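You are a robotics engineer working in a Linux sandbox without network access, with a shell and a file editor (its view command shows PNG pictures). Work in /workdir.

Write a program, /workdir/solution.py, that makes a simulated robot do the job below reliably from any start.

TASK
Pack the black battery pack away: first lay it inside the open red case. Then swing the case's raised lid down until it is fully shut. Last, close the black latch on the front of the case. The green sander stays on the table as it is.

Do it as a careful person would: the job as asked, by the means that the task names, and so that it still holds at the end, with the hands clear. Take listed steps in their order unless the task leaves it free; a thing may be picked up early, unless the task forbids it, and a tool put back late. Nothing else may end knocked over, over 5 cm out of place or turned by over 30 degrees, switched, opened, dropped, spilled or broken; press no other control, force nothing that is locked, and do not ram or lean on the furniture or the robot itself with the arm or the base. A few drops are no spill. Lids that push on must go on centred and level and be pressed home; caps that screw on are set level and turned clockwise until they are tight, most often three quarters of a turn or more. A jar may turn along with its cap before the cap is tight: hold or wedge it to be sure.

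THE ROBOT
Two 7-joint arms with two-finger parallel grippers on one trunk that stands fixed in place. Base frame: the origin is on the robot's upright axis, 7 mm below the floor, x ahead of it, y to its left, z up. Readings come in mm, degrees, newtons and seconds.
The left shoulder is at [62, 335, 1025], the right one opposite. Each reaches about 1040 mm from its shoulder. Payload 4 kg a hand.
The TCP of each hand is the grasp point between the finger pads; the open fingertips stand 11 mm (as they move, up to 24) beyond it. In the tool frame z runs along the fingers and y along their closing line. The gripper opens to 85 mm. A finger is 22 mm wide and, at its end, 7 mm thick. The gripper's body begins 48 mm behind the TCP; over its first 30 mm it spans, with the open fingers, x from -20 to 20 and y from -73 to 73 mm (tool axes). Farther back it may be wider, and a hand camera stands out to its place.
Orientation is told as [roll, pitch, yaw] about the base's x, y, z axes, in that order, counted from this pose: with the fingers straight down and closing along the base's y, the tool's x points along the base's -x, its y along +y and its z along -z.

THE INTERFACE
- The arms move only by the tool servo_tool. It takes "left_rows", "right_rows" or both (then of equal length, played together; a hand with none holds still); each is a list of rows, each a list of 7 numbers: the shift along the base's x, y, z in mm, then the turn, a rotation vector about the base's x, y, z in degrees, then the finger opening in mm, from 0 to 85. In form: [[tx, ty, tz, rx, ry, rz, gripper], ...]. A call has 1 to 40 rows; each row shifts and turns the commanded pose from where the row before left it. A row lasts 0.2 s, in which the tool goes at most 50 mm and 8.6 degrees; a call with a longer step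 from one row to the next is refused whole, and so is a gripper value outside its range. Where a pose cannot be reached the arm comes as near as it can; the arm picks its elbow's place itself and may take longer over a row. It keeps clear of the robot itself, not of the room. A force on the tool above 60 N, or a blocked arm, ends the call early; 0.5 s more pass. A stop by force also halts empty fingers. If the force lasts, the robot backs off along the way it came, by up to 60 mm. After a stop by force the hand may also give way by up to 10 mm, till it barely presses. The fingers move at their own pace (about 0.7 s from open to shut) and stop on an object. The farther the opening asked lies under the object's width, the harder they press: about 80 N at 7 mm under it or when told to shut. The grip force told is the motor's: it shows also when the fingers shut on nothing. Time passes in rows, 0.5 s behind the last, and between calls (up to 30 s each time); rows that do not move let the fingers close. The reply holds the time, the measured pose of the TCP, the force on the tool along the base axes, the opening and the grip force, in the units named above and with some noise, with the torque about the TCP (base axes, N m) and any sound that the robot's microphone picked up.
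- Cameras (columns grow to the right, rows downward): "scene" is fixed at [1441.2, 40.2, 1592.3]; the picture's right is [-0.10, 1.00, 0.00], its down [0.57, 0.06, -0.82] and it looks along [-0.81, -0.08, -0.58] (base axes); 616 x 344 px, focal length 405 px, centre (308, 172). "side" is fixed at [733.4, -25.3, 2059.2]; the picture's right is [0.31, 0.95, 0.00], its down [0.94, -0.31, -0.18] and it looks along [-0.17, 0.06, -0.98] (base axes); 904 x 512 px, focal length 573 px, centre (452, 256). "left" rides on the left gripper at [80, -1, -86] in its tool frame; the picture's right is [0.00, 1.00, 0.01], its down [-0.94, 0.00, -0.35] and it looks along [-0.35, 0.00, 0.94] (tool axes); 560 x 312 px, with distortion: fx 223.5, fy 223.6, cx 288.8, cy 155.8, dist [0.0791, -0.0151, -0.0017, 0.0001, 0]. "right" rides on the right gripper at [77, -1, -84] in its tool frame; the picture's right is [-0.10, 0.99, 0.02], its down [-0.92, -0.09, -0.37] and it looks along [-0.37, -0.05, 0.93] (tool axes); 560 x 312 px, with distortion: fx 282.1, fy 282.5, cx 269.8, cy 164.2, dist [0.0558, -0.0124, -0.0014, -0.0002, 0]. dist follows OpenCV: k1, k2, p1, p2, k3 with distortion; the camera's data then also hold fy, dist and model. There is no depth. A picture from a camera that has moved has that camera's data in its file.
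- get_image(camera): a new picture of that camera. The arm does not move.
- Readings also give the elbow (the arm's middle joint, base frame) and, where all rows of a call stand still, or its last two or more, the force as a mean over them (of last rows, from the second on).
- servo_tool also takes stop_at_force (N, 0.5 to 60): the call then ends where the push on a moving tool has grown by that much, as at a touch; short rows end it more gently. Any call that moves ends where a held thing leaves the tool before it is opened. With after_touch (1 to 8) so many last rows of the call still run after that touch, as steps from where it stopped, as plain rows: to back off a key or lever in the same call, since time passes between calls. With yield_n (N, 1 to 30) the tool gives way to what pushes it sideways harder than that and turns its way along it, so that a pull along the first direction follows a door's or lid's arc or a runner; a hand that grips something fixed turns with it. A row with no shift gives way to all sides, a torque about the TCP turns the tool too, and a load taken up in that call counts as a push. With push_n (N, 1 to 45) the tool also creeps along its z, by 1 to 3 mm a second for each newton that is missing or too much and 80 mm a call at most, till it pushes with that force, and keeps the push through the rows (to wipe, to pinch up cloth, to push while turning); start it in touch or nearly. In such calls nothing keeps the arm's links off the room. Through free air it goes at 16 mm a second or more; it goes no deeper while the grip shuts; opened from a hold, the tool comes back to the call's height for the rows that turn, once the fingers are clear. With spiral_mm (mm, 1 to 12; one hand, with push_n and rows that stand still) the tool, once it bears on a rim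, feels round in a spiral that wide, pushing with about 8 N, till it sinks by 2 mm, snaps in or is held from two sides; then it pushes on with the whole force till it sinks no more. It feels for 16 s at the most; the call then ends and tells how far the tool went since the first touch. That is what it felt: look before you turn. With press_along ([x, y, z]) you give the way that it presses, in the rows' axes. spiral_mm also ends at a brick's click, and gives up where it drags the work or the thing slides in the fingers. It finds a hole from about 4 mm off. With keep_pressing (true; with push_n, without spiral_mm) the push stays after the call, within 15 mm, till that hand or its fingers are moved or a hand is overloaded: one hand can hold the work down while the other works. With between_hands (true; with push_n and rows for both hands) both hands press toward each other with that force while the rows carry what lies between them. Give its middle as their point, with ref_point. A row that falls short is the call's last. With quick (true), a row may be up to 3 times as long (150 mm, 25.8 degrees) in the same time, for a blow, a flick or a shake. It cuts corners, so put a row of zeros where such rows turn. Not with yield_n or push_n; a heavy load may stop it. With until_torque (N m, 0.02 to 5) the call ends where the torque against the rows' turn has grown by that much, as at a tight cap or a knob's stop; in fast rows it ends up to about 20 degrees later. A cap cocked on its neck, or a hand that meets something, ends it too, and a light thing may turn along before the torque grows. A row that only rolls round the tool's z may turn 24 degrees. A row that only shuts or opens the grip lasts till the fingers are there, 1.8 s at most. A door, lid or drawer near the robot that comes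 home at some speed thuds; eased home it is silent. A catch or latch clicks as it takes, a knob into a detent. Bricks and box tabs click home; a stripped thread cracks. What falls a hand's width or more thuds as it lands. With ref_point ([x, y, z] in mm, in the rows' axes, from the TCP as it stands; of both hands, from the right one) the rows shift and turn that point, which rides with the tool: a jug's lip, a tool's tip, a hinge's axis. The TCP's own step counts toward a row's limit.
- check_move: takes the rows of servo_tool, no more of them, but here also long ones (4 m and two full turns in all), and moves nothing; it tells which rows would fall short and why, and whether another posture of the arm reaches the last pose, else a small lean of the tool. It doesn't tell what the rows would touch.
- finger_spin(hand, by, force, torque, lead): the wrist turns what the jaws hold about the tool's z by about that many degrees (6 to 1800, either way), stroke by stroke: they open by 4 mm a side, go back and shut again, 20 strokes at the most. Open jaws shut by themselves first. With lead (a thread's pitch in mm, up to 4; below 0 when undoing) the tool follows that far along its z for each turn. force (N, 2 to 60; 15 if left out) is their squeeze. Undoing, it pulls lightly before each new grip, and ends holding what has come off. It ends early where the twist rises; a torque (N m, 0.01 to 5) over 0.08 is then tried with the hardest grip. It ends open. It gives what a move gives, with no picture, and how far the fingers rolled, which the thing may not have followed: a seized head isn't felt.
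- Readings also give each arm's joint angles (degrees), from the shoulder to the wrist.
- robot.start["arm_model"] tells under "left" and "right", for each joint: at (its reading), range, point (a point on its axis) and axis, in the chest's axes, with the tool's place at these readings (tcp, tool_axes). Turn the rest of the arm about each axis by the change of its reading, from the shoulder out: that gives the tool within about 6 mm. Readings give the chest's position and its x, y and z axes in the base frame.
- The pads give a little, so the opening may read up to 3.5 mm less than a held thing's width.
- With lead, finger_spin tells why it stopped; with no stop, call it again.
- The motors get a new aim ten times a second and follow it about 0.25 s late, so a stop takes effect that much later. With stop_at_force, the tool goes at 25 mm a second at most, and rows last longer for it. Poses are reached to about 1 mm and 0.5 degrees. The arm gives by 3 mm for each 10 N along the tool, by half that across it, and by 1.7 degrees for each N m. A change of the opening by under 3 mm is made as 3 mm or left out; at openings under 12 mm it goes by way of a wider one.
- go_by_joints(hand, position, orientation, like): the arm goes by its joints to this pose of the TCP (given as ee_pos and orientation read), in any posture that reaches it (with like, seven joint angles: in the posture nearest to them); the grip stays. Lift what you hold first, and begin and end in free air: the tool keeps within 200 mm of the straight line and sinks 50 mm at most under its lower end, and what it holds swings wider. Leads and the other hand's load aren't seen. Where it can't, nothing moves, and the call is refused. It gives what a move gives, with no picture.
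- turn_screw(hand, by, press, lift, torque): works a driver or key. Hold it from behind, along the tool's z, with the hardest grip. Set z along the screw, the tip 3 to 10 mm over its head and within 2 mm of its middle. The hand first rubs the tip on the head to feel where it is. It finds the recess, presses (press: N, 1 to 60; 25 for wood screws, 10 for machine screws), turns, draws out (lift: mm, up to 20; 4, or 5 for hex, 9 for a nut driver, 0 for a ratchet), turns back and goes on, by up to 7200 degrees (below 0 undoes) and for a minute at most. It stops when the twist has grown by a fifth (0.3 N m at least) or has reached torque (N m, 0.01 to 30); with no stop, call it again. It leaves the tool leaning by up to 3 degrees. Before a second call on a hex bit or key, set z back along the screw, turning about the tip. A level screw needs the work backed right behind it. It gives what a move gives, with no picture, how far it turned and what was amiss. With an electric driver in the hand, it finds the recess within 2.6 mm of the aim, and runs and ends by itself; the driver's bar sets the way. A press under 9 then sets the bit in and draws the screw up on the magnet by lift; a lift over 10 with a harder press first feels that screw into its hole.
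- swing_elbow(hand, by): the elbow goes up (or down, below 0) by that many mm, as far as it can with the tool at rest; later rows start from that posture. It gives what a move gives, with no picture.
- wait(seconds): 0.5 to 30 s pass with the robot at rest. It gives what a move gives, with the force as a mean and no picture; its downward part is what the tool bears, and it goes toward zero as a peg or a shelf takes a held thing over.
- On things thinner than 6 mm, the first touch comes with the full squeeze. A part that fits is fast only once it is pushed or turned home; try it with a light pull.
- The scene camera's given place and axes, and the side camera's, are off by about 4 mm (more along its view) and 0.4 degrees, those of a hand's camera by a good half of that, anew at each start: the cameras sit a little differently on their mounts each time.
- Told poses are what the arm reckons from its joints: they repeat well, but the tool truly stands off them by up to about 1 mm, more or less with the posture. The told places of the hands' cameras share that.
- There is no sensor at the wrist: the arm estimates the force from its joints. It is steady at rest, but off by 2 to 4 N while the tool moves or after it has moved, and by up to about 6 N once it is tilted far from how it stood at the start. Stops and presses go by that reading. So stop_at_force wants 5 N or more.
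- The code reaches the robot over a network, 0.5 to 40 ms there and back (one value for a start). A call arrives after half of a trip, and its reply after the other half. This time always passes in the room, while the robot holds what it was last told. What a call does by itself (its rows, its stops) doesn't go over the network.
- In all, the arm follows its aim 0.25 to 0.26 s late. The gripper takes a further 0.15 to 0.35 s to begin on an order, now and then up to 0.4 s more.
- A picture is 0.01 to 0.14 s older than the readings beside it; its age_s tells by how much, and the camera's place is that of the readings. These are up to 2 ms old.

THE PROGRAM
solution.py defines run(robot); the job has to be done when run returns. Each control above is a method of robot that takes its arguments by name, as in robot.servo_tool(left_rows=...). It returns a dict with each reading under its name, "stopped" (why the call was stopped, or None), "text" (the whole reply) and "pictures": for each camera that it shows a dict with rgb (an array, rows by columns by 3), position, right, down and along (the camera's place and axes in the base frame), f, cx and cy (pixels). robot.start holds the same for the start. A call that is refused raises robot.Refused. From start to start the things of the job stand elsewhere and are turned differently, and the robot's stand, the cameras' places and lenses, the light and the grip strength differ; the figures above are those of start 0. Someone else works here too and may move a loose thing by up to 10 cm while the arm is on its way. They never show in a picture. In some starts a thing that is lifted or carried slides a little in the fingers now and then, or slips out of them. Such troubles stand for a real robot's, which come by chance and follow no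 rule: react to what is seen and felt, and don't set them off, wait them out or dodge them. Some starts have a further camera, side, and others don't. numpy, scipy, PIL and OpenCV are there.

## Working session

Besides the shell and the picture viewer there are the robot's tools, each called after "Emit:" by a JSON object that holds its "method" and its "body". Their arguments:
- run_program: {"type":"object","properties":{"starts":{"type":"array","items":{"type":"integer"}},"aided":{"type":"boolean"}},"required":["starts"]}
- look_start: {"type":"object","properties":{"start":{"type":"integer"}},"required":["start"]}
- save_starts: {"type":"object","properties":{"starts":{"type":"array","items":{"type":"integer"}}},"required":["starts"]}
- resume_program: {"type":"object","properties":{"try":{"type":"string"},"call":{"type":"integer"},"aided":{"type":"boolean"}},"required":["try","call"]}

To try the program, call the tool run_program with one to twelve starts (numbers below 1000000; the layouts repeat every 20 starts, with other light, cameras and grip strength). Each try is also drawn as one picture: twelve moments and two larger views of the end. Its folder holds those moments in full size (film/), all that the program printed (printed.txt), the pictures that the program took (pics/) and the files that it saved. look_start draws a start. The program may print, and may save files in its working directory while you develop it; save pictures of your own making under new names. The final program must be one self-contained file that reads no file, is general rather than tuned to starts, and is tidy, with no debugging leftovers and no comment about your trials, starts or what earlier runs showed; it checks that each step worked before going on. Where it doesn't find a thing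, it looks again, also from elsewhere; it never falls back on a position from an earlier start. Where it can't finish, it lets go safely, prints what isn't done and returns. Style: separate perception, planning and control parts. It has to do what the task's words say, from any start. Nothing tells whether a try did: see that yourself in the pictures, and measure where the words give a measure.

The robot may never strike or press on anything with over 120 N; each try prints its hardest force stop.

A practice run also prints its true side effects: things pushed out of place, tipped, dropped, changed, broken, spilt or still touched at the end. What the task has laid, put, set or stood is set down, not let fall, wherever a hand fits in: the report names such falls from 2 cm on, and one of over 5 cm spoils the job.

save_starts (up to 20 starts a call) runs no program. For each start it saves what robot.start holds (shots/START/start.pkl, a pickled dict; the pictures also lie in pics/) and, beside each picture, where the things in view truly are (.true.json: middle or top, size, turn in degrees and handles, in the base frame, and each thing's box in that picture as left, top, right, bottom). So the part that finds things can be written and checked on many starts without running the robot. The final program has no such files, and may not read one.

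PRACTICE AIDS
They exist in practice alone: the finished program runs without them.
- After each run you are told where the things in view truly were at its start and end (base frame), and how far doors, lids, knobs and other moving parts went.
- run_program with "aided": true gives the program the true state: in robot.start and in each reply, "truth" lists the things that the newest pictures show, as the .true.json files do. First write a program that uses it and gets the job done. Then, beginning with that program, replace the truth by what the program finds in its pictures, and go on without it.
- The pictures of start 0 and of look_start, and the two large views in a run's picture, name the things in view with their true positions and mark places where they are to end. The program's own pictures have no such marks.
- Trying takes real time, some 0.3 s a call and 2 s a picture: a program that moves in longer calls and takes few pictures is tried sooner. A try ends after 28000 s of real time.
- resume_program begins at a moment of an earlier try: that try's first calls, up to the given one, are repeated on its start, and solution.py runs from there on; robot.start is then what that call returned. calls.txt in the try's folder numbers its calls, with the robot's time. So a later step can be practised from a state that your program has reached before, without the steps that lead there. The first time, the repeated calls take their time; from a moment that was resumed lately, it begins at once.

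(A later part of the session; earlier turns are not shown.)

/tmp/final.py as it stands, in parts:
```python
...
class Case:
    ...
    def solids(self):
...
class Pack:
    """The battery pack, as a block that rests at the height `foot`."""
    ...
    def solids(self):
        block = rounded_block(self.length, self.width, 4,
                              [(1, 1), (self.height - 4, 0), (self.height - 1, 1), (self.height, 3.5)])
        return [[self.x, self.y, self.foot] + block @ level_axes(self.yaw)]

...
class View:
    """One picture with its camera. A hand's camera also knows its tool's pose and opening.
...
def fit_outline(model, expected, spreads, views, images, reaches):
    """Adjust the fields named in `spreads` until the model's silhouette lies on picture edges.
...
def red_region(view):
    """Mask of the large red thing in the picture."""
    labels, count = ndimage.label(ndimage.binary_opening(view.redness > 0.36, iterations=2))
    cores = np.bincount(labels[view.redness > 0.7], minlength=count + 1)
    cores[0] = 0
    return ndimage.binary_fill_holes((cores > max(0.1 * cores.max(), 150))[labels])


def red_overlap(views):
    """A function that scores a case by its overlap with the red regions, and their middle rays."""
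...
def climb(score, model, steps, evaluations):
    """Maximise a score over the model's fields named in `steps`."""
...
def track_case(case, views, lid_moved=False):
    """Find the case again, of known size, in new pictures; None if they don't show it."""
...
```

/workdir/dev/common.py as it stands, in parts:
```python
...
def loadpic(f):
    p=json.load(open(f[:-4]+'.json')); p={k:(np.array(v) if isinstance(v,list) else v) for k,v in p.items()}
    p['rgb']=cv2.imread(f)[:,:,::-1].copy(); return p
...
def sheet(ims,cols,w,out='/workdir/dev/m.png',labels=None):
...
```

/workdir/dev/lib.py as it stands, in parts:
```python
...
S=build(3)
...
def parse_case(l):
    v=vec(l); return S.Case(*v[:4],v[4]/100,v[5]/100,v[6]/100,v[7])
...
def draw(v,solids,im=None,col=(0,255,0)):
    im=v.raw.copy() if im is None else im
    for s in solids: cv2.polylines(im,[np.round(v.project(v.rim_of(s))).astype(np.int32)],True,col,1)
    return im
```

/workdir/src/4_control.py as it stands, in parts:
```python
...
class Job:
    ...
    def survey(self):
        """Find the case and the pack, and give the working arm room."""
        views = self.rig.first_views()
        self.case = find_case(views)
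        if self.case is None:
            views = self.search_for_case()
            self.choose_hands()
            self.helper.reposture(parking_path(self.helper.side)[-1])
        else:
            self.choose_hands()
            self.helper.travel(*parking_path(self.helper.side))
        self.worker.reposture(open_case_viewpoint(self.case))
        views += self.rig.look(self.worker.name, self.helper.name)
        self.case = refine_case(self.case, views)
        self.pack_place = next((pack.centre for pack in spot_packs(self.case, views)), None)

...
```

Emit:
{"method": "run_program", "body": {"starts": [1000,1023,1046,1069,1090,1111,1132,1153,1174,1195]}}

```text
start 1000: the program ran to its end; ended at 117 s after 60 calls; force stops 0; side effects: none; picture: runs/017_start1000/film.png
truly, at the start (base frame, mm): battery pack middle [374.0, -107.0, 812.0], turned 79.0 degrees; red router bit case top [866.0, -11.0, 793.0], turned 168.0 degrees; router bit case lid middle [822.0, -225.0, 988.0], turned to 105.0 degrees (shut 0.0, open 105.0); router bit case latch middle [783.0, 181.0, 836.0], turned to 80.0 degrees (shut 0.0, open 80.0)
truly, at the end (base frame, mm): battery pack middle [792.0, 37.0, 818.0], turned 158.0 degrees; red router bit case top [866.0, -13.0, 793.0], turned 169.0 degrees; router bit case lid middle [866.0, -12.0, 891.0], turned to -0.0 degrees (shut 0.0, open 105.0); router bit case latch middle [779.0, 161.0, 852.0], turned to 0.0 degrees (shut 0.0, open 80.0); detail sander pad middle [655.0, 71.0, 831.0], turned to 0.0 degrees (shut 0.0, open 360.0); detail sander switch middle [582.0, 24.0, 855.0], turned to -0.0 degrees (shut 0.0, open 36.0); detail sander middle [548.0, -2.0, 818.0], turned -56.0 degrees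; router bit case middle [871.0, 12.0, 821.0], turned 169.0 degrees; timber batten middle [993.0, -290.0, 797.0], turned 161.0 degrees
truly, parts that move: router bit case lid turns from 0 (shut) to 105 (open) degrees: 105 at the start, -0 to 105 on the way, -0 at the end; router bit case latch turns from 0 (shut) to 80 (open) degrees: 80 at the start, 0 to 80 on the way, 0 at the end; detail sander switch turns from 0 (shut) to 36 (open) degrees: -0 at the start, -0 to -0 on the way, -0 at the end; detail sander pad turns from 0 (shut) to 360 (open) degrees: 0 at the start, 0 to 0 on the way, 0 at the end
The battery pack is in the case, the lid is shut and the latch is closed.

start 1023: the program ran to its end; ended at 122 s after 65 calls; force stops 0; side effects: none; picture: runs/017_start1023/film.png
truly, at the start (base frame, mm): battery pack middle [412.0, -126.0, 814.0], turned 175.0 degrees; red router bit case top [867.0, 66.0, 795.0], turned 177.0 degrees; router bit case lid middle [854.0, -156.0, 994.0], turned to 105.0 degrees (shut 0.0, open 105.0); router bit case latch middle [754.0, 249.0, 839.0], turned to 80.0 degrees (shut 0.0, open 80.0)
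truly, at the end (base frame, mm): battery pack middle [788.0, 101.0, 821.0], turned 164.0 degrees; red router bit case top [870.0, 62.0, 795.0], turned 178.0 degrees; router bit case lid middle [869.0, 63.0, 895.0], turned to -0.0 degrees (shut 0.0, open 105.0); router bit case latch middle [752.0, 223.0, 855.0], turned to 0.0 degrees (shut 0.0, open 80.0); detail sander pad middle [640.0, 119.0, 833.0], turned to 0.0 degrees (shut 0.0, open 360.0); detail sander switch middle [571.0, 63.0, 859.0], turned to -0.0 degrees (shut 0.0, open 36.0); detail sander middle [540.0, 33.0, 821.0], turned -49.0 degrees; router bit case middle [870.0, 88.0, 824.0], turned 178.0 degrees; timber batten middle [1028.0, -204.0, 799.0], turned 168.0 degrees
truly, parts that move: router bit case lid turns from 0 (shut) to 105 (open) degrees: 105 at the start, -0 to 105 on the way, -0 at the end; router bit case latch turns from 0 (shut) to 80 (open) degrees: 80 at the start, -0 to 80 on the way, 0 at the end; detail sander switch turns from 0 (shut) to 36 (open) degrees: -0 at the start, -0 to -0 on the way, -0 at the end; detail sander pad turns from 0 (shut) to 360 (open) degrees: 0 at the start, 0 to 0 on the way, 0 at the end
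The battery pack is in the case, the lid is shut and the latch is closed.

start 1046: the program ran to its end; ended at 117 s after 61 calls; force stops 0; side effects: none; picture: runs/017_start1046/film.png
truly, at the start (base frame, mm): battery pack middle [397.0, -113.0, 817.0], turned 6.0 degrees; red router bit case top [868.0, 95.0, 798.0], turned 180.0 degrees; router bit case lid middle [867.0, -126.0, 996.0], turned to 105.0 degrees (shut 0.0, open 105.0); router bit case latch middle [746.0, 270.0, 842.0], turned to 80.0 degrees (shut 0.0, open 80.0)
truly, at the end (base frame, mm): battery pack middle [785.0, 124.0, 824.0], turned -15.0 degrees; red router bit case top [869.0, 90.0, 798.0], turned -179.0 degrees; router bit case lid middle [869.0, 91.0, 898.0], turned to -0.0 degrees (shut 0.0, open 105.0); router bit case latch middle [746.0, 244.0, 858.0], turned to 0.0 degrees (shut 0.0, open 80.0); detail sander pad middle [640.0, 136.0, 836.0], turned to 0.0 degrees (shut 0.0, open 360.0); detail sander switch middle [575.0, 76.0, 862.0], turned to -0.0 degrees (shut 0.0, open 36.0); detail sander middle [545.0, 44.0, 824.0], turned -46.0 degrees; router bit case middle [869.0, 115.0, 827.0], turned -179.0 degrees; timber batten middle [1042.0, -165.0, 802.0], turned 171.0 degrees
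truly, parts that move: router bit case lid turns from 0 (shut) to 105 (open) degrees: 105 at the start, -0 to 105 on the way, -0 at the end; router bit case latch turns from 0 (shut) to 80 (open) degrees: 80 at the start, -0 to 80 on the way, 0 at the end; detail sander switch turns from 0 (shut) to 36 (open) degrees: -0 at the start, -0 to -0 on the way, -0 at the end; detail sander pad turns from 0 (shut) to 360 (open) degrees: 0 at the start, 0 to 0 on the way, 0 at the end
The battery pack is in the case, the lid is shut and the latch is closed.

start 1069: the program ran to its end; ended at 114 s after 62 calls; force stops 0; side effects: none; picture: runs/017_start1069/film.png
truly, at the start (base frame, mm): battery pack middle [404.0, -101.0, 747.0], turned -78.0 degrees; red router bit case top [826.0, 33.0, 729.0], turned 168.0 degrees; router bit case lid middle [784.0, -162.0, 908.0], turned to 105.0 degrees (shut 0.0, open 105.0); router bit case latch middle [751.0, 210.0, 769.0], turned to 80.0 degrees (shut 0.0, open 80.0); detail sander switch middle [563.0, 33.0, 786.0], turned to -0.0 degrees (shut 0.0, open 36.0)
truly, at the end (base frame, mm): battery pack middle [751.0, 81.0, 752.0], turned -19.0 degrees; red router bit case top [827.0, 29.0, 729.0], turned 169.0 degrees; router bit case lid middle [826.0, 30.0, 819.0], turned to -0.0 degrees (shut 0.0, open 105.0); router bit case latch middle [747.0, 189.0, 783.0], turned to 0.0 degrees (shut 0.0, open 80.0); detail sander switch middle [563.0, 33.0, 786.0], turned to -0.0 degrees (shut 0.0, open 36.0); detail sander pad middle [622.0, 86.0, 764.0], turned to 0.0 degrees (shut 0.0, open 360.0); detail sander middle [536.0, 5.0, 752.0], turned -47.0 degrees; router bit case middle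 [831.0, 52.0, 755.0], turned 169.0 degrees; timber batten middle [982.0, -188.0, 733.0], turned 171.0 degrees
truly, parts that move: router bit case lid turns from 0 (shut) to 105 (open) degrees: 105 at the start, -0 to 105 on the way, -0 at the end; router bit case latch turns from 0 (shut) to 80 (open) degrees: 80 at the start, -0 to 80 on the way, 0 at the end; detail sander switch turns from 0 (shut) to 36 (open) degrees: -0 at the start, -0 to -0 on the way, -0 at the end; detail sander pad turns from 0 (shut) to 360 (open) degrees: 0 at the start, 0 to 0 on the way, 0 at the end
The battery pack is in the case, the lid is shut and the latch is closed.

start 1090: the program ran to its end; ended at 114 s after 64 calls; force stops 0; side effects: none; picture: runs/017_start1090/film.png
truly, at the start (base frame, mm): battery pack middle [399.0, -69.0, 741.0], turned -71.0 degrees; red router bit case top [843.0, 49.0, 724.0], turned 169.0 degrees; router bit case lid middle [805.0, -147.0, 902.0], turned to 105.0 degrees (shut 0.0, open 105.0); router bit case latch middle [764.0, 224.0, 763.0], turned to 80.0 degrees (shut 0.0, open 80.0); detail sander switch middle [582.0, 65.0, 781.0], turned to -0.0 degrees (shut 0.0, open 36.0)
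truly, at the end (base frame, mm): battery pack middle [769.0, 93.0, 747.0], turned -18.0 degrees; red router bit case top [844.0, 44.0, 724.0], turned 170.0 degrees; router bit case lid middle [843.0, 45.0, 813.0], turned to -0.0 degrees (shut 0.0, open 105.0); router bit case latch middle [760.0, 201.0, 777.0], turned to 0.0 degrees (shut 0.0, open 80.0); detail sander switch middle [582.0, 65.0, 781.0], turned to -0.0 degrees (shut 0.0, open 36.0); detail sander pad middle [646.0, 112.0, 758.0], turned to -0.0 degrees (shut 0.0, open 360.0); detail sander middle [552.0, 39.0, 747.0], turned -53.0 degrees; router bit case middle [848.0, 67.0, 750.0], turned 170.0 degrees; timber batten middle [976.0, -199.0, 727.0], turned 165.0 degrees; timber stud middle [1034.0, -272.0, 766.0], turned -9.0 degrees
truly, parts that move: router bit case lid turns from 0 (shut) to 105 (open) degrees: 105 at the start, -0 to 105 on the way, -0 at the end; router bit case latch turns from 0 (shut) to 80 (open) degrees: 80 at the start, 0 to 80 on the way, 0 at the end; detail sander switch turns from 0 (shut) to 36 (open) degrees: -0 at the start, -0 to -0 on the way, -0 at the end; detail sander pad turns from 0 (shut) to 360 (open) degrees: 0 at the start, 0 to 0 on the way, -0 at the end
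The battery pack is in the case, the lid is shut and the latch is closed.

start 1111: the program ran to its end; ended at 119 s after 65 calls; force stops 0; side effects: none; picture: runs/017_start1111/film.png
truly, at the start (base frame, mm): battery pack middle [341.0, -82.0, 733.0], turned 116.0 degrees; red router bit case top [794.0, 16.0, 716.0], turned 171.0 degrees; router bit case lid middle [763.0, -177.0, 891.0], turned to 105.0 degrees (shut 0.0, open 105.0); router bit case latch middle [712.0, 186.0, 755.0], turned to 80.0 degrees (shut 0.0, open 80.0); detail sander switch middle [529.0, 41.0, 772.0], turned to -0.0 degrees (shut 0.0, open 36.0); detail sander middle [500.0, 16.0, 739.0], turned -53.0 degrees; detail sander pad middle [592.0, 87.0, 750.0], turned to -0.0 degrees (shut 0.0, open 360.0)
truly, at the end (base frame, mm): battery pack middle [730.0, 52.0, 739.0], turned 159.0 degrees; red router bit case top [798.0, 13.0, 716.0], turned 172.0 degrees; router bit case lid middle [798.0, 13.0, 804.0], turned to -0.0 degrees (shut 0.0, open 105.0); router bit case latch middle [709.0, 163.0, 769.0], turned to -0.0 degrees (shut 0.0, open 80.0); detail sander pad middle [592.0, 87.0, 750.0], turned to -0.0 degrees (shut 0.0, open 360.0); detail sander switch middle [529.0, 41.0, 772.0], turned to -0.0 degrees (shut 0.0, open 36.0); detail sander middle [500.0, 16.0, 739.0], turned -53.0 degrees; router bit case middle [801.0, 35.0, 741.0], turned 172.0 degrees; timber batten middle [916.0, -217.0, 720.0], turned 165.0 degrees; timber stud middle [978.0, -293.0, 755.0], turned -9.0 degrees
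truly, parts that move: router bit case lid turns from 0 (shut) to 105 (open) degrees: 105 at the start, -0 to 105 on the way, -0 at the end; router bit case latch turns from 0 (shut) to 80 (open) degrees: 80 at the start, -0 to 80 on the way, -0 at the end; detail sander switch turns from 0 (shut) to 36 (open) degrees: -0 at the start, -0 to -0 on the way, -0 at the end; detail sander pad turns from 0 (shut) to 360 (open) degrees: -0 at the start, -0 to -0 on the way, -0 at the end
The battery pack is in the case, the lid is shut and the latch is closed.

start 1132: the program ran to its end; ended at 138 s after 78 calls; force stops 0; side effects: none; picture: runs/017_start1132/film.png
truly, at the start (base frame, mm): battery pack middle [342.0, -136.0, 748.0], turned -110.0 degrees; red router bit case top [794.0, -32.0, 730.0], turned 166.0 degrees; router bit case lid middle [745.0, -226.0, 909.0], turned to 105.0 degrees (shut 0.0, open 105.0); router bit case latch middle [726.0, 147.0, 770.0], turned to 80.0 degrees (shut 0.0, open 80.0); detail sander switch middle [520.0, -8.0, 787.0], turned to -0.0 degrees (shut 0.0, open 36.0)
truly, at the end (base frame, mm): battery pack middle [728.0, 19.0, 753.0], turned -25.0 degrees; red router bit case top [797.0, -33.0, 730.0], turned 166.0 degrees; router bit case lid middle [796.0, -33.0, 820.0], turned to -0.0 degrees (shut 0.0, open 105.0); router bit case latch middle [723.0, 129.0, 784.0], turned to 0.0 degrees (shut 0.0, open 80.0); detail sander switch middle [520.0, -8.0, 787.0], turned to -0.0 degrees (shut 0.0, open 36.0); detail sander pad middle [586.0, 38.0, 765.0], turned to 0.0 degrees (shut 0.0, open 360.0); detail sander middle [490.0, -33.0, 753.0], turned -54.0 degrees; router bit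 case middle [802.0, -11.0, 756.0], turned 166.0 degrees; timber batten middle [911.0, -278.0, 734.0], turned 164.0 degrees
truly, parts that move: router bit case lid turns from 0 (shut) to 105 (open) degrees: 105 at the start, -0 to 105 on the way, -0 at the end; router bit case latch turns from 0 (shut) to 80 (open) degrees: 80 at the start, -0 to 80 on the way, 0 at the end; detail sander switch turns from 0 (shut) to 36 (open) degrees: -0 at the start, -0 to -0 on the way, -0 at the end; detail sander pad turns from 0 (shut) to 360 (open) degrees: -0 at the start, -0 to -0 on the way, 0 at the end
The battery pack is in the case, the lid is shut and the latch is closed.

start 1153: the program ran to its end; ended at 118 s after 66 calls; force stops 0; side effects: none; picture: runs/017_start1153/film.png
truly, at the start (base frame, mm): battery pack middle [318.0, -148.0, 738.0], turned -78.0 degrees; red router bit case top [750.0, -122.0, 721.0], turned 157.0 degrees; router bit case lid middle [672.0, -307.0, 900.0], turned to 105.0 degrees (shut 0.0, open 105.0); router bit case latch middle [710.0, 66.0, 760.0], turned to 80.0 degrees (shut 0.0, open 80.0); detail sander switch middle [496.0, -66.0, 778.0], turned to -0.0 degrees (shut 0.0, open 36.0)
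truly, at the end (base frame, mm): battery pack middle [692.0, -67.0, 744.0], turned -32.0 degrees; red router bit case top [749.0, -126.0, 721.0], turned 158.0 degrees; router bit case lid middle [749.0, -126.0, 811.0], turned to -0.0 degrees (shut 0.0, open 105.0); router bit case latch middle [700.0, 46.0, 775.0], turned to 0.0 degrees (shut 0.0, open 80.0); detail sander switch middle [497.0, -65.0, 778.0], turned to -0.0 degrees (shut 0.0, open 36.0); detail sander pad middle [566.0, -25.0, 755.0], turned to 0.2 degrees (shut 0.0, open 360.0); detail sander middle [465.0, -88.0, 744.0], turned -58.0 degrees; router bit case middle [758.0, -105.0, 747.0], turned 158.0 degrees; timber batten middle [862.0, -370.0, 724.0], turned 159.0 degrees
truly, parts that move: router bit case lid turns from 0 (shut) to 105 (open) degrees: 105 at the start, -0 to 105 on the way, -0 at the end; router bit case latch turns from 0 (shut) to 80 (open) degrees: 80 at the start, -0 to 80 on the way, 0 at the end; detail sander switch turns from 0 (shut) to 36 (open) degrees: -0 at the start, -0 to -0 on the way, -0 at the end; detail sander pad turns from 0 (shut) to 360 (open) degrees: 0 at the start, 0 to 0.2 on the way, 0.2 at the end
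The battery pack is in the case, the lid is shut and the latch is closed.

start 1174: the program ran to its end; ended at 112 s after 59 calls; force stops 0; side effects: none; picture: runs/017_start1174/film.png
truly, at the start (base frame, mm): battery pack middle [383.0, -112.0, 759.0], turned 62.0 degrees; red router bit case top [841.0, -30.0, 742.0], turned 167.0 degrees; router bit case lid middle [796.0, -228.0, 923.0], turned to 105.0 degrees (shut 0.0, open 105.0); router bit case latch middle [767.0, 151.0, 782.0], turned to 80.0 degrees (shut 0.0, open 80.0)
truly, at the end (base frame, mm): battery pack middle [731.0, -50.0, 765.0], turned 156.0 degrees; red router bit case top [841.0, -30.0, 742.0], turned 167.0 degrees; router bit case lid middle [840.0, -29.0, 833.0], turned to -0.0 degrees (shut 0.0, open 105.0); router bit case latch middle [763.0, 134.0, 796.0], turned to 0.0 degrees (shut 0.0, open 80.0); detail sander switch middle [571.0, -17.0, 800.0], turned to -0.0 degrees (shut 0.0, open 36.0); detail sander pad middle [639.0, 27.0, 777.0], turned to 0.0 degrees (shut 0.0, open 360.0); detail sander middle [540.0, -42.0, 765.0], turned -55.0 degrees; router bit case middle [846.0, -7.0, 768.0], turned 167.0 degrees; timber batten middle [959.0, -304.0, 745.0], turned 162.0 degrees
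truly, parts that move: router bit case lid turns from 0 (shut) to 105 (open) degrees: 105 at the start, -0 to 105 on the way, -0 at the end; router bit case latch turns from 0 (shut) to 80 (open) degrees: 80 at the start, 0 to 80 on the way, 0 at the end; detail sander pad turns from 0 (shut) to 360 (open) degrees: 0 at the start, 0 to 0 on the way, 0 at the end; detail sander switch turns from 0 (shut) to 36 (open) degrees: -0 at the start, -0 to -0 on the way, -0 at the end
The battery pack is in the case, the lid is shut and the latch is closed.

start 1195: the program ran to its end; ended at 132 s after 77 calls; force stops 0; side effects: none; picture: runs/017_start1195/film.png
truly, at the start (base frame, mm): battery pack middle [401.0, -116.0, 805.0], turned -37.0 degrees; red router bit case top [848.0, 49.0, 786.0], turned 167.0 degrees; router bit case lid middle [799.0, -161.0, 979.0], turned to 105.0 degrees (shut 0.0, open 105.0); router bit case latch middle [771.0, 241.0, 829.0], turned to 80.0 degrees (shut 0.0, open 80.0)
truly, at the end (base frame, mm): battery pack middle [783.0, 95.0, 811.0], turned -18.0 degrees; red router bit case top [848.0, 46.0, 786.0], turned 167.0 degrees; router bit case lid middle [847.0, 47.0, 883.0], turned to -0.0 degrees (shut 0.0, open 105.0); router bit case latch middle [765.0, 220.0, 844.0], turned to -0.0 degrees (shut 0.0, open 80.0); detail sander switch middle [563.0, 43.0, 848.0], turned to -0.0 degrees (shut 0.0, open 36.0); detail sander middle [534.0, 13.0, 811.0], turned -48.0 degrees; detail sander pad middle [629.0, 99.0, 823.0], turned to -0.0 degrees (shut 0.0, open 360.0); router bit case middle [853.0, 70.0, 814.0], turned 167.0 degrees; timber batten middle [1011.0, -206.0, 790.0], turned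 169.0 degrees
truly, parts that move: router bit case lid turns from 0 (shut) to 105 (open) degrees: 105 at the start, -0 to 105 on the way, -0 at the end; router bit case latch turns from 0 (shut) to 80 (open) degrees: 80 at the start, -0 to 80 on the way, -0 at the end; detail sander pad turns from 0 (shut) to 360 (open) degrees: 0 at the start, 0 to 0 on the way, -0 at the end; detail sander switch turns from 0 (shut) to 36 (open) degrees: -0 at the start, -0 to -0 on the way, -0 at the end
The battery pack is in the case, the lid is shut and the latch is closed.
```

```bash
cd /workdir && head -c 5000 runs/017_start1174/calls.txt; echo; ls runs/017_start1174/pics | grep png
```

```text
1 4.2 s servo_tool
2 12.8 s go_by_joints
3 12.9 s get_image
4 12.9 s get_image
5 17.6 s servo_tool
6 17.6 s get_image
7 18.1 s check_move
8 20.6 s servo_tool
9 21.9 s servo_tool
10 21.9 s get_image
11 23.6 s servo_tool
12 27.5 s servo_tool
13 27.5 s get_image
14 29.4 s servo_tool
15 31.2 s servo_tool
16 34.4 s servo_tool
17 34.4 s get_image
18 34.4 s get_image
19 37.7 s servo_tool
20 39.7 s servo_tool
21 43.7 s servo_tool
22 44.8 s servo_tool
23 46.5 s servo_tool
24 47.6 s servo_tool
25 47.6 s get_image
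26 50.0 s servo_tool
27 50.0 s get_image
28 50.8 s servo_tool
29 51.8 s go_by_joints
30 51.8 s get_image
31 55.8 s servo_tool
32 55.8 s get_image
33 57.6 s servo_tool
34 59.9 s servo_tool
35 64.6 s servo_tool
36 65.5 s servo_tool
37 67.9 s servo_tool
38 71.2 s servo_tool
39 72.5 s servo_tool
40 75.6 s servo_tool
41 75.6 s get_image
42 78.0 s servo_tool
43 78.0 s get_image
44 84.7 s go_by_joints
45 86.4 s servo_tool
46 88.1 s servo_tool
47 90.6 s servo_tool
48 92.5 s servo_tool
49 94.4 s servo_tool
50 96.5 s servo_tool
51 99.6 s servo_tool
52 102.7 s servo_tool
53 104.4 s servo_tool
54 105.3 s servo_tool
55 108.0 s servo_tool
56 109.3 s servo_tool
57 109.3 s get_image
58 112.0 s servo_tool
59 112.0 s get_image

000_left.png
000_right.png
000_scene.png
000_side.png
004_left.png
005_right.png
007_left.png
012_left.png
016_left.png
022_scene.png
023_side.png
032_left.png
035_left.png
038_left.png
041_left.png
052_left.png
055_left.png
074_left.png
076_left.png
```

View /workdir/runs/017_start1174/film.png

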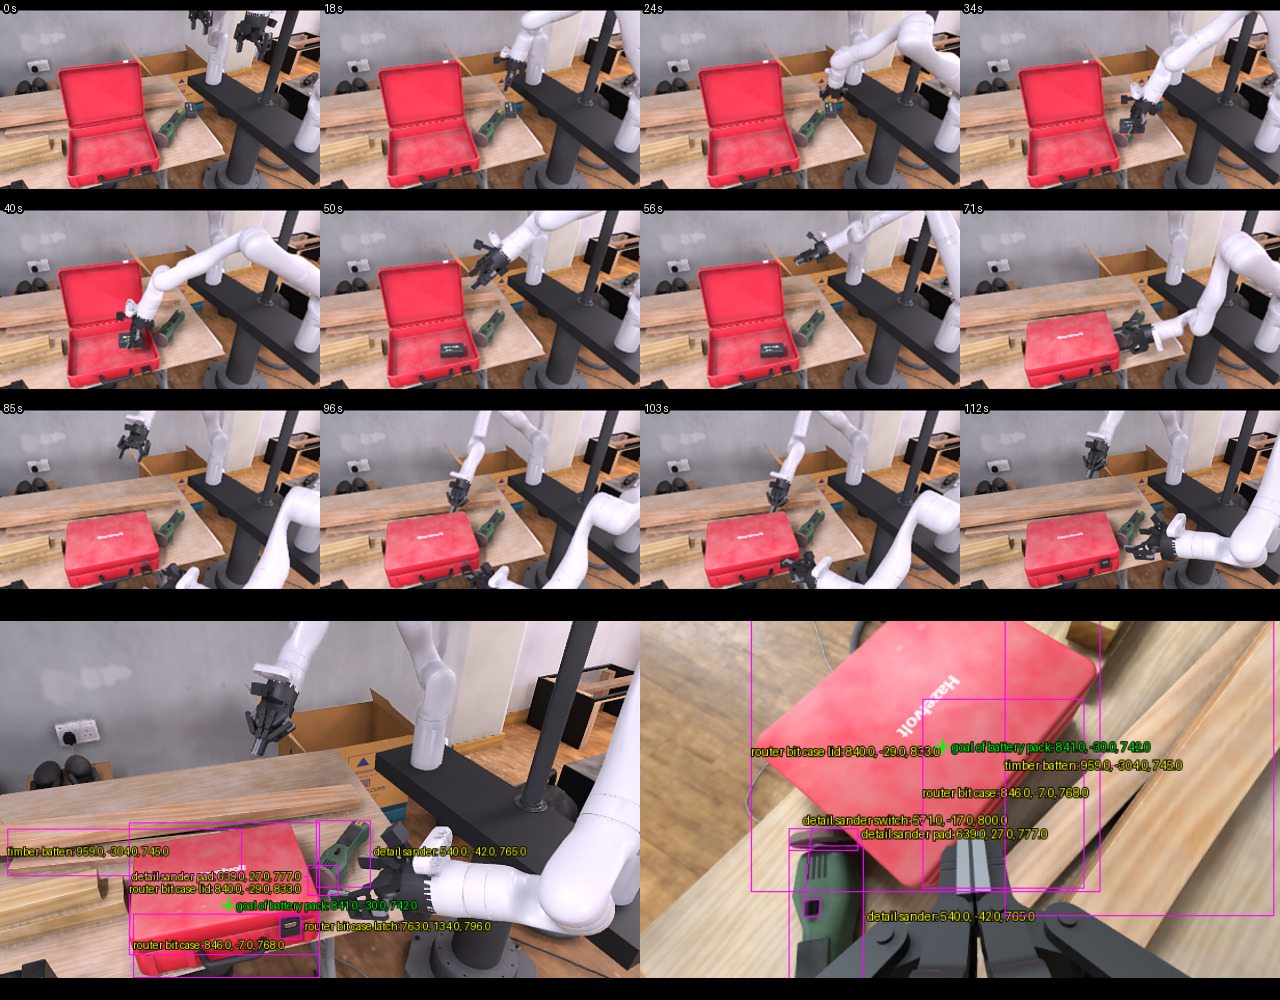

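```bash
cd /workdir && cat dev/lib.py; cat dev/common.py; cat runs/017_start1174/pics/004_left.json; ls runs/017_start1174/pics; cat runs/017_start1174/pics/000_scene.json
```

```text
from common import *
import types,time
def build(parts):
    m=types.ModuleType('sol'); sys.modules['sol']=m
    exec(compile(''.join(open(f).read() for f in sorted(glob.glob('/workdir/src/*.py'))[:parts]),'sol','exec'),m.__dict__); return m
S=build(3)
np.set_printoptions(precision=1,suppress=True,linewidth=200)
def mkview(c,p,r,mount=(0,0,0),tint=None):
    if c in('left','right'):
        return S.View(p,S.Pose(np.array(r[c+'_ee_pos']),Rot.from_euler('xyz',r[c+'_orientation'],degrees=True).as_matrix()@R0),r[c+'_finger_gap'],mount,tint)
    return S.View(p)
def cerr(c,th):
    if c is None: return np.full(8,np.nan)
    o,u,v,sc=case_truth(th)
    return np.array([*(c.origin-o),c.yaw-S.azimuth_of(u),100*(c.scale/sc-1),100*(c.length_ratio-1),100*(c.height_ratio-1),c.lid_angle-th['router bit case lid']['now']])
def perr(p,th):
    b=th['battery pack']
    if p is None: return np.full(6,np.nan)
    return np.array([p.x-b['centre'][0],p.y-b['centre'][1],p.top-b['foot_top_z'][1],S.wrapped(p.yaw-b['yaw'],180),p.length-b['size'][0],p.width-b['size'][1]])
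import re
def vec(l,k=0): return [float(x) for x in re.findall(r'\[([^\]]*)\]',l)[k].split()]
def parse_case(l):
    v=vec(l); return S.Case(*v[:4],v[4]/100,v[5]/100,v[6]/100,v[7])
def replay(run):
    """yield (start, index, where, cam, view, truth, case believed at the time)"""
    for st,d in data(run).items():
        L=open(f'/workdir/runs/{run}_start{st}/log.txt').read().split('\n')
        order=[c for w,c,*_ in d if w=='start' and c in('left','right')]
        mounts=dict(zip(order,[vec(l) for l in L if 'measure_mount' in l])); tints={}
        for w,c,p,th,r in d:
            if w=='start': tints[c]=mkview(c,p,r).wood_tint
        case=None
        for l in L:
            if 'Case[' in l: case=parse_case(l)
            if l.startswith('  pic'):
                n=int(l.split()[1]); w,c,p,th,r=d[n]
                v=mkview(c,p,r,mounts.get(c,(0,0,0)),tints.get(c)); tints[c]=v.wood_tint; v.raw=p['rgb']
                yield st,n,w,c,v,th,case
def draw(v,solids,im=None,col=(0,255,0)):
    im=v.raw.copy() if im is None else im
    for s in solids: cv2.polylines(im,[np.round(v.project(v.rim_of(s))).astype(np.int32)],True,col,1)
    return im
import pickle,json,numpy as np,cv2,sys,os
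def load(i):
    s=pickle.load(open(f'/workdir/shots/{i}/start.pkl','rb'))
    th={}
    for c in s['pictures']:
        for t in json.load(open(f'/workdir/shots/{i}/pics/000_{c}.true.json'))['things']:
            t.pop('box',None); th[t['name']]=t
    return s,th
from base import *
def loadpic(f):
    p=json.load(open(f[:-4]+'.json')); p={k:(np.array(v) if isinstance(v,list) else v) for k,v in p.items()}
    p['rgb']=cv2.imread(f)[:,:,::-1].copy(); return p
def proj(p,X):
    d=np.asarray(X,float)-p['position']; z=d@p['along']; x=d@p['right']/z; y=d@p['down']/z
    if 'dist' in p:
        k1,k2,p1,p2,k3=p['dist']; r=x*x+y*y; g=1+k1*r+k2*r*r+k3*r**3
        x,y=x*g+2*p1*x*y+p2*(r+2*x*x),y*g+p1*(r+2*y*y)+2*p2*x*y
    return np.stack([p['cx']+p['f']*x,p['cy']+p.get('fy',p['f'])*y],-1)
def rect(p,o,a,b,ra,rb,size=520,step=10):
    k=size/(ra[1]-ra[0]); A,B=np.meshgrid(ra[0]+np.arange(size)/k,rb[1]-np.arange(int((rb[1]-rb[0])*k))/k)
    m=proj(p,o+A[...,None]*a+B[...,None]*b).astype(np.float32)-0.5
    im=cv2.remap(p['rgb'],m[...,0],m[...,1],cv2.INTER_CUBIC); im=(255*(im/255)**0.7).astype(np.uint8); ov=im.copy()
    for x in range(-(-ra[0]//step)*step,ra[1],step):
        cv2.line(ov,(int((x-ra[0])*k),0),(int((x-ra[0])*k),2000),(0,255,255),1)
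    for y in range(-(-rb[0]//step)*step,rb[1],step):
        cv2.line(ov,(0,int((rb[1]-y)*k)),(2000,int((rb[1]-y)*k)),(0,255,255),1)
    im=cv2.addWeighted(im,.75,ov,.25,0)
    for x in range(-(-ra[0]//step)*step,ra[1],step): cv2.putText(im,str(x),(int((x-ra[0])*k)+1,10),0,.35,(255,255,0))
    for y in range(-(-rb[0]//step)*step,rb[1],step): cv2.putText(im,str(y),(1,int((rb[1]-y)*k)-2),0,.35,(255,255,0))
    return im
import glob
def data(pat):
    return {int(f.split('start')[-1].split('/')[0]):pickle.load(open(f,'rb')) for f in sorted(glob.glob(f'/workdir/runs/{pat}_start*/data.pkl'))}
def sheet(ims,cols,w,out='/workdir/dev/m.png',labels=None):
    h=w*312//560; L=[]
    for i,im in enumerate(ims):
        if im.ndim==2: im=np.dstack([im]*3)
        im=cv2.resize(np.ascontiguousarray(im),(w,h),interpolation=cv2.INTER_AREA)
        if labels: cv2.putText(im,str(labels[i]),(4,14),0,0.45,(255,255,0),1)
        L.append(im)
    while len(L)%cols: L.append(np.zeros_like(L[0]))
    cv2.imwrite(out,np.vstack([np.hstack(L[i:i+cols]) for i in range(0,len(L),cols)])[:,:,::-1])
{"position": [680.6, 63.1, 1223.0], "right": [-0.385, -0.9207, 0.0644], "down": [-0.8622, 0.3339, -0.381], "along": [0.3293, -0.2022, -0.9224], "f": 270.3, "cx": 264.5, "cy": 163.8, "fy": 270.5, "dist": [0.1, -0.0386, 0.0014, -0.0003, 0], "model": "radial", "age_s": 0.032}000_left.json
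000_left.png
000_right.json
000_right.png
000_scene.json
000_scene.png
000_side.json
000_side.png
004_left.json
004_left.png
005_right.json
005_right.png
007_left.json
007_left.png
012_left.json
012_left.png
016_left.json
016_left.png
022_scene.json
022_scene.png
023_side.json
023_side.png
032_left.json
032_left.png
035_left.json
035_left.png
038_left.json
038_left.png
041_left.json
041_left.png
052_left.json
052_left.png
055_left.json
055_left.png
074_left.json
074_left.png
076_left.json
076_left.png
{"position": [1007.6, 699.9, 1500.6], "right": [-0.8834, 0.4686, 0.0], "down": [0.2614, 0.4927, -0.83], "along": [-0.3889, -0.7332, -0.5577], "f": 457.3, "cx": 308.0, "cy": 172.0, "age_s": 0.111}
```

```bash
cd /workdir/dev && cat > t_1174.py <<'E'
from lib import *
D='/workdir/runs/017_start1174/pics/'
L=open('/workdir/runs/016_start394/log.txt').read().split('\n')
case=parse_case([l for l in L if 'refine_case' in l][0]); print(case)
vs=[]
for c,n in (('scene','022'),('side','023')):
    t=S.View(loadpic(D+f'000_{c}.png')).wood_tint
    p=loadpic(D+f'{n}_{c}.png'); v=S.View(p,wood_tint=t); v.raw=p['rgb']; vs.append(v)
from dataclasses import replace
rng=np.random.default_rng(0)
for k in range(8):
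    c0=replace(case,x=case.x+rng.normal()*2*(k>0),y=case.y+rng.normal()*2*(k>0),table=case.table+rng.normal()*2*(k>0))
    ov,_=S.red_overlap(vs)
    moved=S.climb(ov,c0,dict(x=40,y=40,yaw=10),200)
    (a,sa),(b,sb)=(S.fit_outline(s,s,S.CASE_KNOWN,vs,S.case_edges,(14,8,4,3)) for s in (c0,moved))
    print(a.origin-case.origin,round(sa,2),round(ov(a),2),'|',moved.origin-case.origin,b.origin-case.origin,round(sb,2),round(ov(b),2))
c=S.track_case(case,vs); print(c)
ims=[]
for v in vs:
    im=draw(v,case.solids()); 
    if c: draw(v,c.solids(),im,(0,0,255))
    ims+= [im,(S.red_region(v)*255).astype(np.uint8)]
ims+=[loadpic(D+f)['rgb'] for f in ('004_left.png','005_right.png','000_left.png','000_right.png')]
sheet(ims,2,620)
E
python t_1174.py
```

```text
Case(x=841.6, y=-27.3, table=734.5, yaw=-12.4, scale=0.971, length_ratio=0.998, height_ratio=1.004, lid_angle=105.5)
[ 4.  -3.9  0.5] 0.92 0.96 | [ 5.7 -3.5  0. ] [ 4.  -4.1  0.5] 0.92 0.96
[ 3.8 -4.2  1.2] 0.92 0.96 | [ 4.  -1.3  0.7] [ 3.9 -4.2  1.2] 0.93 0.96
[ 4.4 -3.6 -0.8] 0.91 0.96 | [ 2.2 -0.3 -1.4] [ 4.3 -3.6 -0.8] 0.91 0.96
[ 4.2 -4.2  0.6] 0.92 0.96 | [7.8 2.4 0.1] [ 3.9 -4.   0.6] 0.92 0.96
[ 4.6 -3.7 -1.7] 0.91 0.96 | [ 6.9  0.4 -2.5] [ 4.6 -3.7 -1.8] 0.9 0.96
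[ 4.1 -3.6 -0.1] 0.91 0.96 | [ 5.4 -2.7 -0.6] [ 4.3 -4.  -0.1] 0.92 0.96
[ 4.2 -4.1  0.3] 0.92 0.96 | [ 5.3 -3.3 -0.3] [ 4.1 -4.   0.3] 0.92 0.96
[ 3.9 -4.1  1.1] 0.92 0.96 | [1.6 0.6 0.7] [ 4.  -4.3  1.2] 0.92 0.96
Case(x=845.5834254096325, y=-31.197356104381974, table=734.9912831316466, yaw=-12.572324369275854, scale=0.9728010753520361, length_ratio=0.998, height_ratio=1.004, lid_angle=104.79135743992967)
```

View /workdir/dev/m.png

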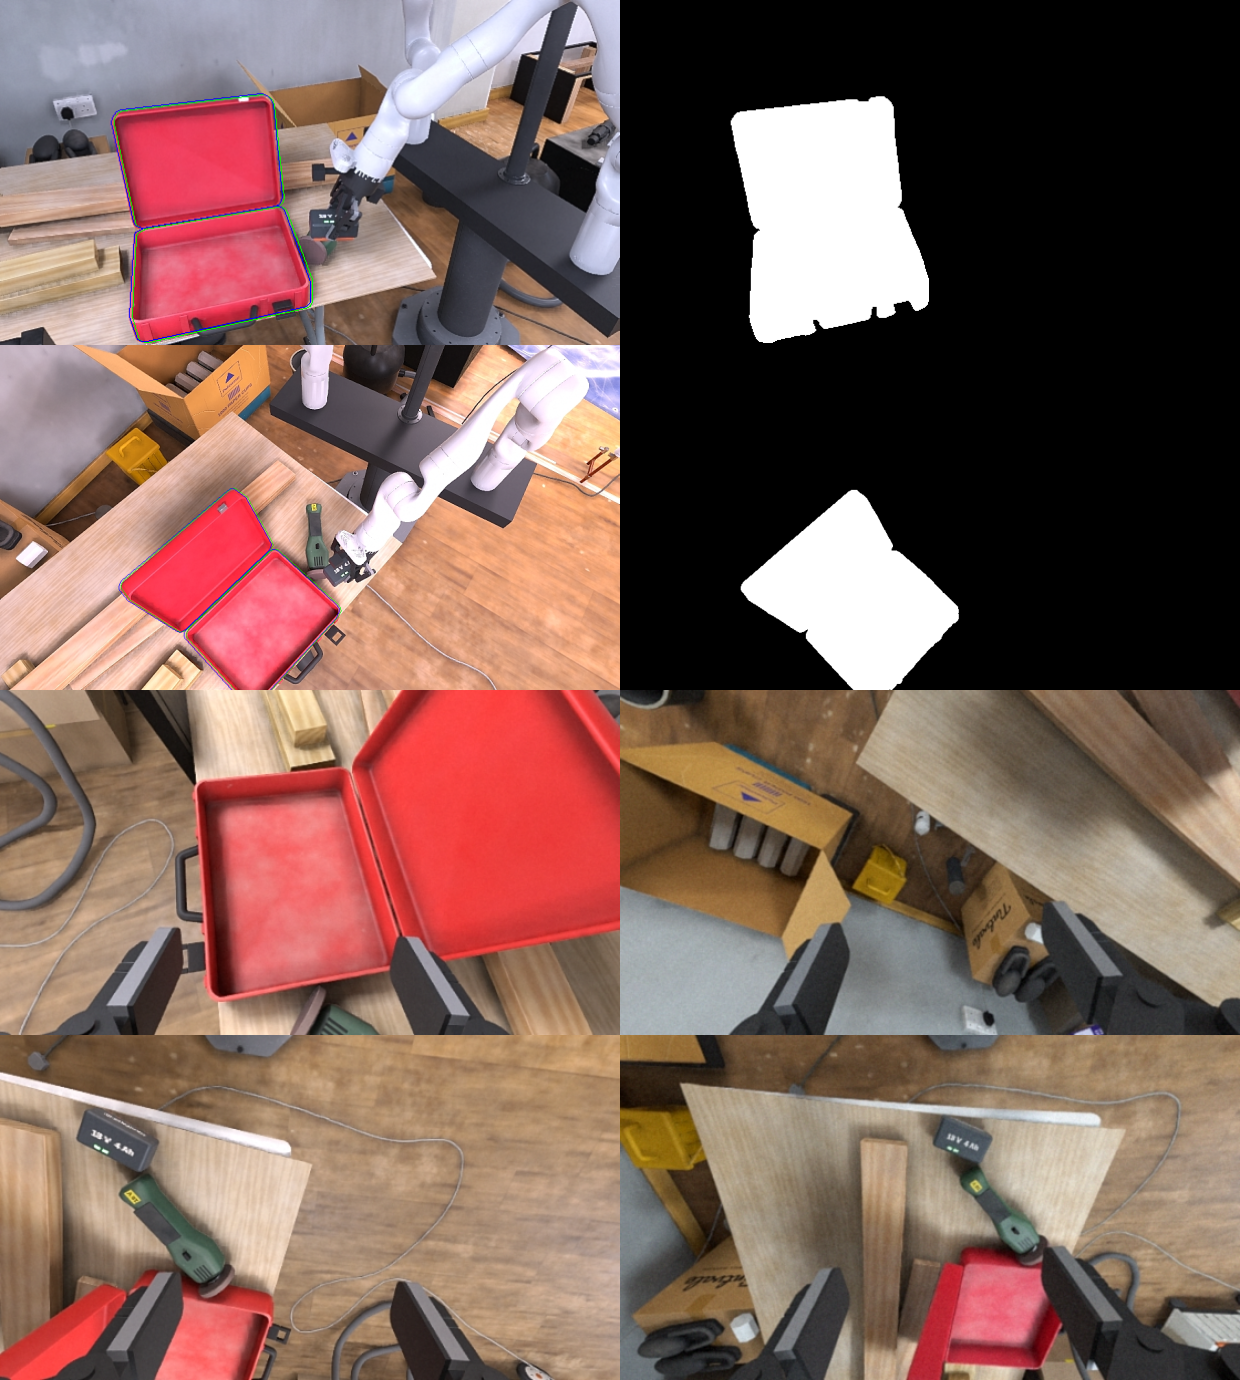

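```bash
cd /workdir/dev && cat > t_1174b.py <<'E'
from lib import *
D='/workdir/runs/017_start1174/pics/'
ims=[];lab=[]
for f in ('032_left','035_left','038_left','041_left'):
    p=loadpic(D+f+'.png'); v=S.View(p); v.raw=p['rgb']
    im=draw(v,S.Pack(775,19,742,158,97,54,46).solids())
    draw(v,S.Pack(731,-50,742,156,97,54,46).solids(),im,(0,0,255)); ims.append(im); lab.append(f)
sheet(ims,2,600,labels=lab)
E
python t_1174b.py; cd ..; for s in 1132 1195; do echo $s; awk '{printf "%s:%s:%s ", $1,$2,substr($4,1,5)}' runs/017_start$s/calls.txt; echo; ls runs/017_start$s/pics | grep png | tr '\n' ' '; echo; done
```

```text
1132
1:4.7:servo 2:11.8:go_by 3:11.8:get_i 4:11.8:get_i 5:17.0:servo 6:17.0:get_i 7:17.6:check 8:19.9:servo 9:21.2:servo 10:21.2:get_i 11:22.8:servo 12:26.9:servo 13:26.9:get_i 14:28.8:servo 15:30.6:servo 16:32.3:servo 17:34.0:servo 18:36.3:servo 19:36.4:get_i 20:36.9:check 21:39.0:servo 22:40.3:servo 23:40.3:get_i 24:41.9:servo 25:46.1:servo 26:46.1:get_i 27:47.9:servo 28:50.0:servo 29:52.7:servo 30:52.7:get_i 31:52.8:get_i 32:55.0:servo 33:56.3:servo 34:59.8:servo 35:62.2:servo 36:63.3:servo 37:65.0:servo 38:66.3:servo 39:66.3:get_i 40:68.7:servo 41:68.7:get_i 42:69.5:servo 43:70.3:go_by 44:70.3:get_i 45:74.3:servo 46:74.3:get_i 47:76.3:servo 48:78.6:servo 49:83.3:servo 50:84.2:servo 51:86.4:servo 52:89.7:servo 53:91.0:servo 54:94.2:servo 55:94.2:get_i 56:96.6:servo 57:96.6:get_i 58:103.4:go_by 59:105.3:servo 60:107.4:servo 61:109.9:servo 62:111.8:servo 63:113.9:servo 64:116.0:servo 65:119.5:servo 66:122.4:servo 67:123.5:servo 68:124.6:servo 69:125.8:servo 70:126.9:servo 71:128.0:servo 72:130.3:servo 73:132.0:servo 74:134.9:servo 75:136.2:servo 76:136.2:get_i 77:138.1:servo 78:138.2:get_i 
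000_left.png 000_right.png 000_scene.png 000_side.png 004_left.png 005_right.png 008_left.png 012_left.png 016_left.png 024_left.png 029_left.png 033_left.png 038_scene.png 039_side.png 049_left.png 051_left.png 055_left.png 057_left.png 069_left.png 072_left.png 096_left.png 099_left.png 
1195
1:4.4:servo 2:13.0:go_by 3:13.0:get_i 4:13.0:get_i 5:18.5:servo 6:18.5:get_i 7:19.0:check 8:20.3:servo 9:21.6:servo 10:21.6:get_i 11:23.1:servo 12:27.2:servo 13:27.2:get_i 14:29.1:servo 15:31.1:servo 16:32.8:servo 17:34.5:servo 18:35.6:servo 19:35.6:get_i 20:36.0:check 21:37.4:servo 22:38.7:servo 23:38.7:get_i 24:39.1:check 25:40.0:servo 26:40.0:get_i 27:40.4:check 28:41.4:servo 29:41.4:get_i 30:42.9:servo 31:46.6:servo 32:46.6:get_i 33:48.4:servo 34:51.2:servo 35:54.4:servo 36:54.4:get_i 37:54.4:get_i 38:57.7:servo 39:59.2:servo 40:63.2:servo 41:64.3:servo 42:66.1:servo 43:67.2:servo 44:67.2:get_i 45:69.7:servo 46:69.7:get_i 47:70.5:servo 48:71.5:go_by 49:71.5:get_i 50:75.5:servo 51:75.5:get_i 52:77.3:servo 53:79.4:servo 54:84.2:servo 55:85.1:servo 56:87.4:servo 57:90.7:servo 58:92.0:servo 59:94.9:servo 60:94.9:get_i 61:97.2:servo 62:97.2:get_i 63:104.6:go_by 64:106.5:servo 65:108.2:servo 66:111.0:servo 67:112.7:servo 68:114.8:servo 69:117.1:servo 70:120.4:servo 71:123.7:servo 72:125.6:servo 73:128.3:servo 74:129.7:servo 75:129.7:get_i 76:131.6:servo 77:131.6:get_i 
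000_left.png 000_right.png 000_scene.png 000_side.png 004_left.png 005_right.png 008_left.png 012_left.png 016_left.png 023_left.png 028_left.png 031_left.png 034_left.png 038_left.png 043_scene.png 044_side.png 052_left.png 055_left.png 058_left.png 061_left.png 072_left.png 075_left.png 092_left.png 095_left.png 
```

View /workdir/dev/m.png

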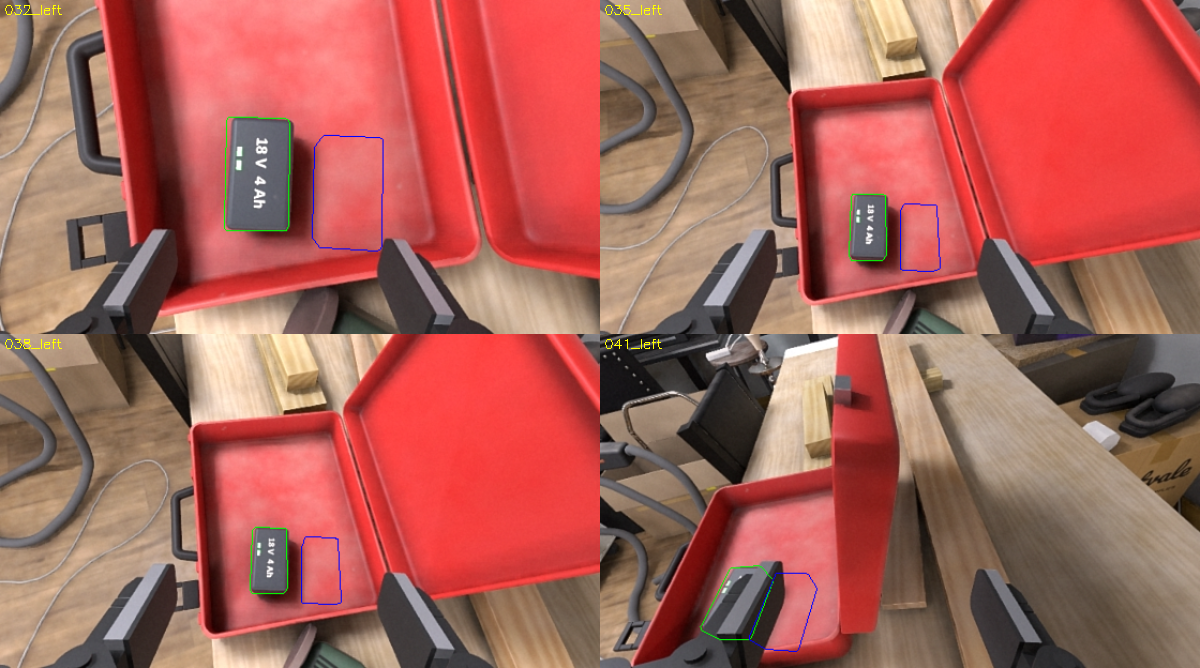

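```bash
cd /workdir/dev && python - <<'E'
from common import *
fs=[(1132,'016_left'),(1132,'024_left'),(1132,'049_left'),(1195,'016_left'),(1195,'023_left'),(1195,'052_left')]
sheet([loadpic(f'/workdir/runs/017_start{s}/pics/{f}.png')['rgb'] for s,f in fs],3,420,labels=[f'{s} {f}' for s,f in fs])
E
```

```text
(no output)
```

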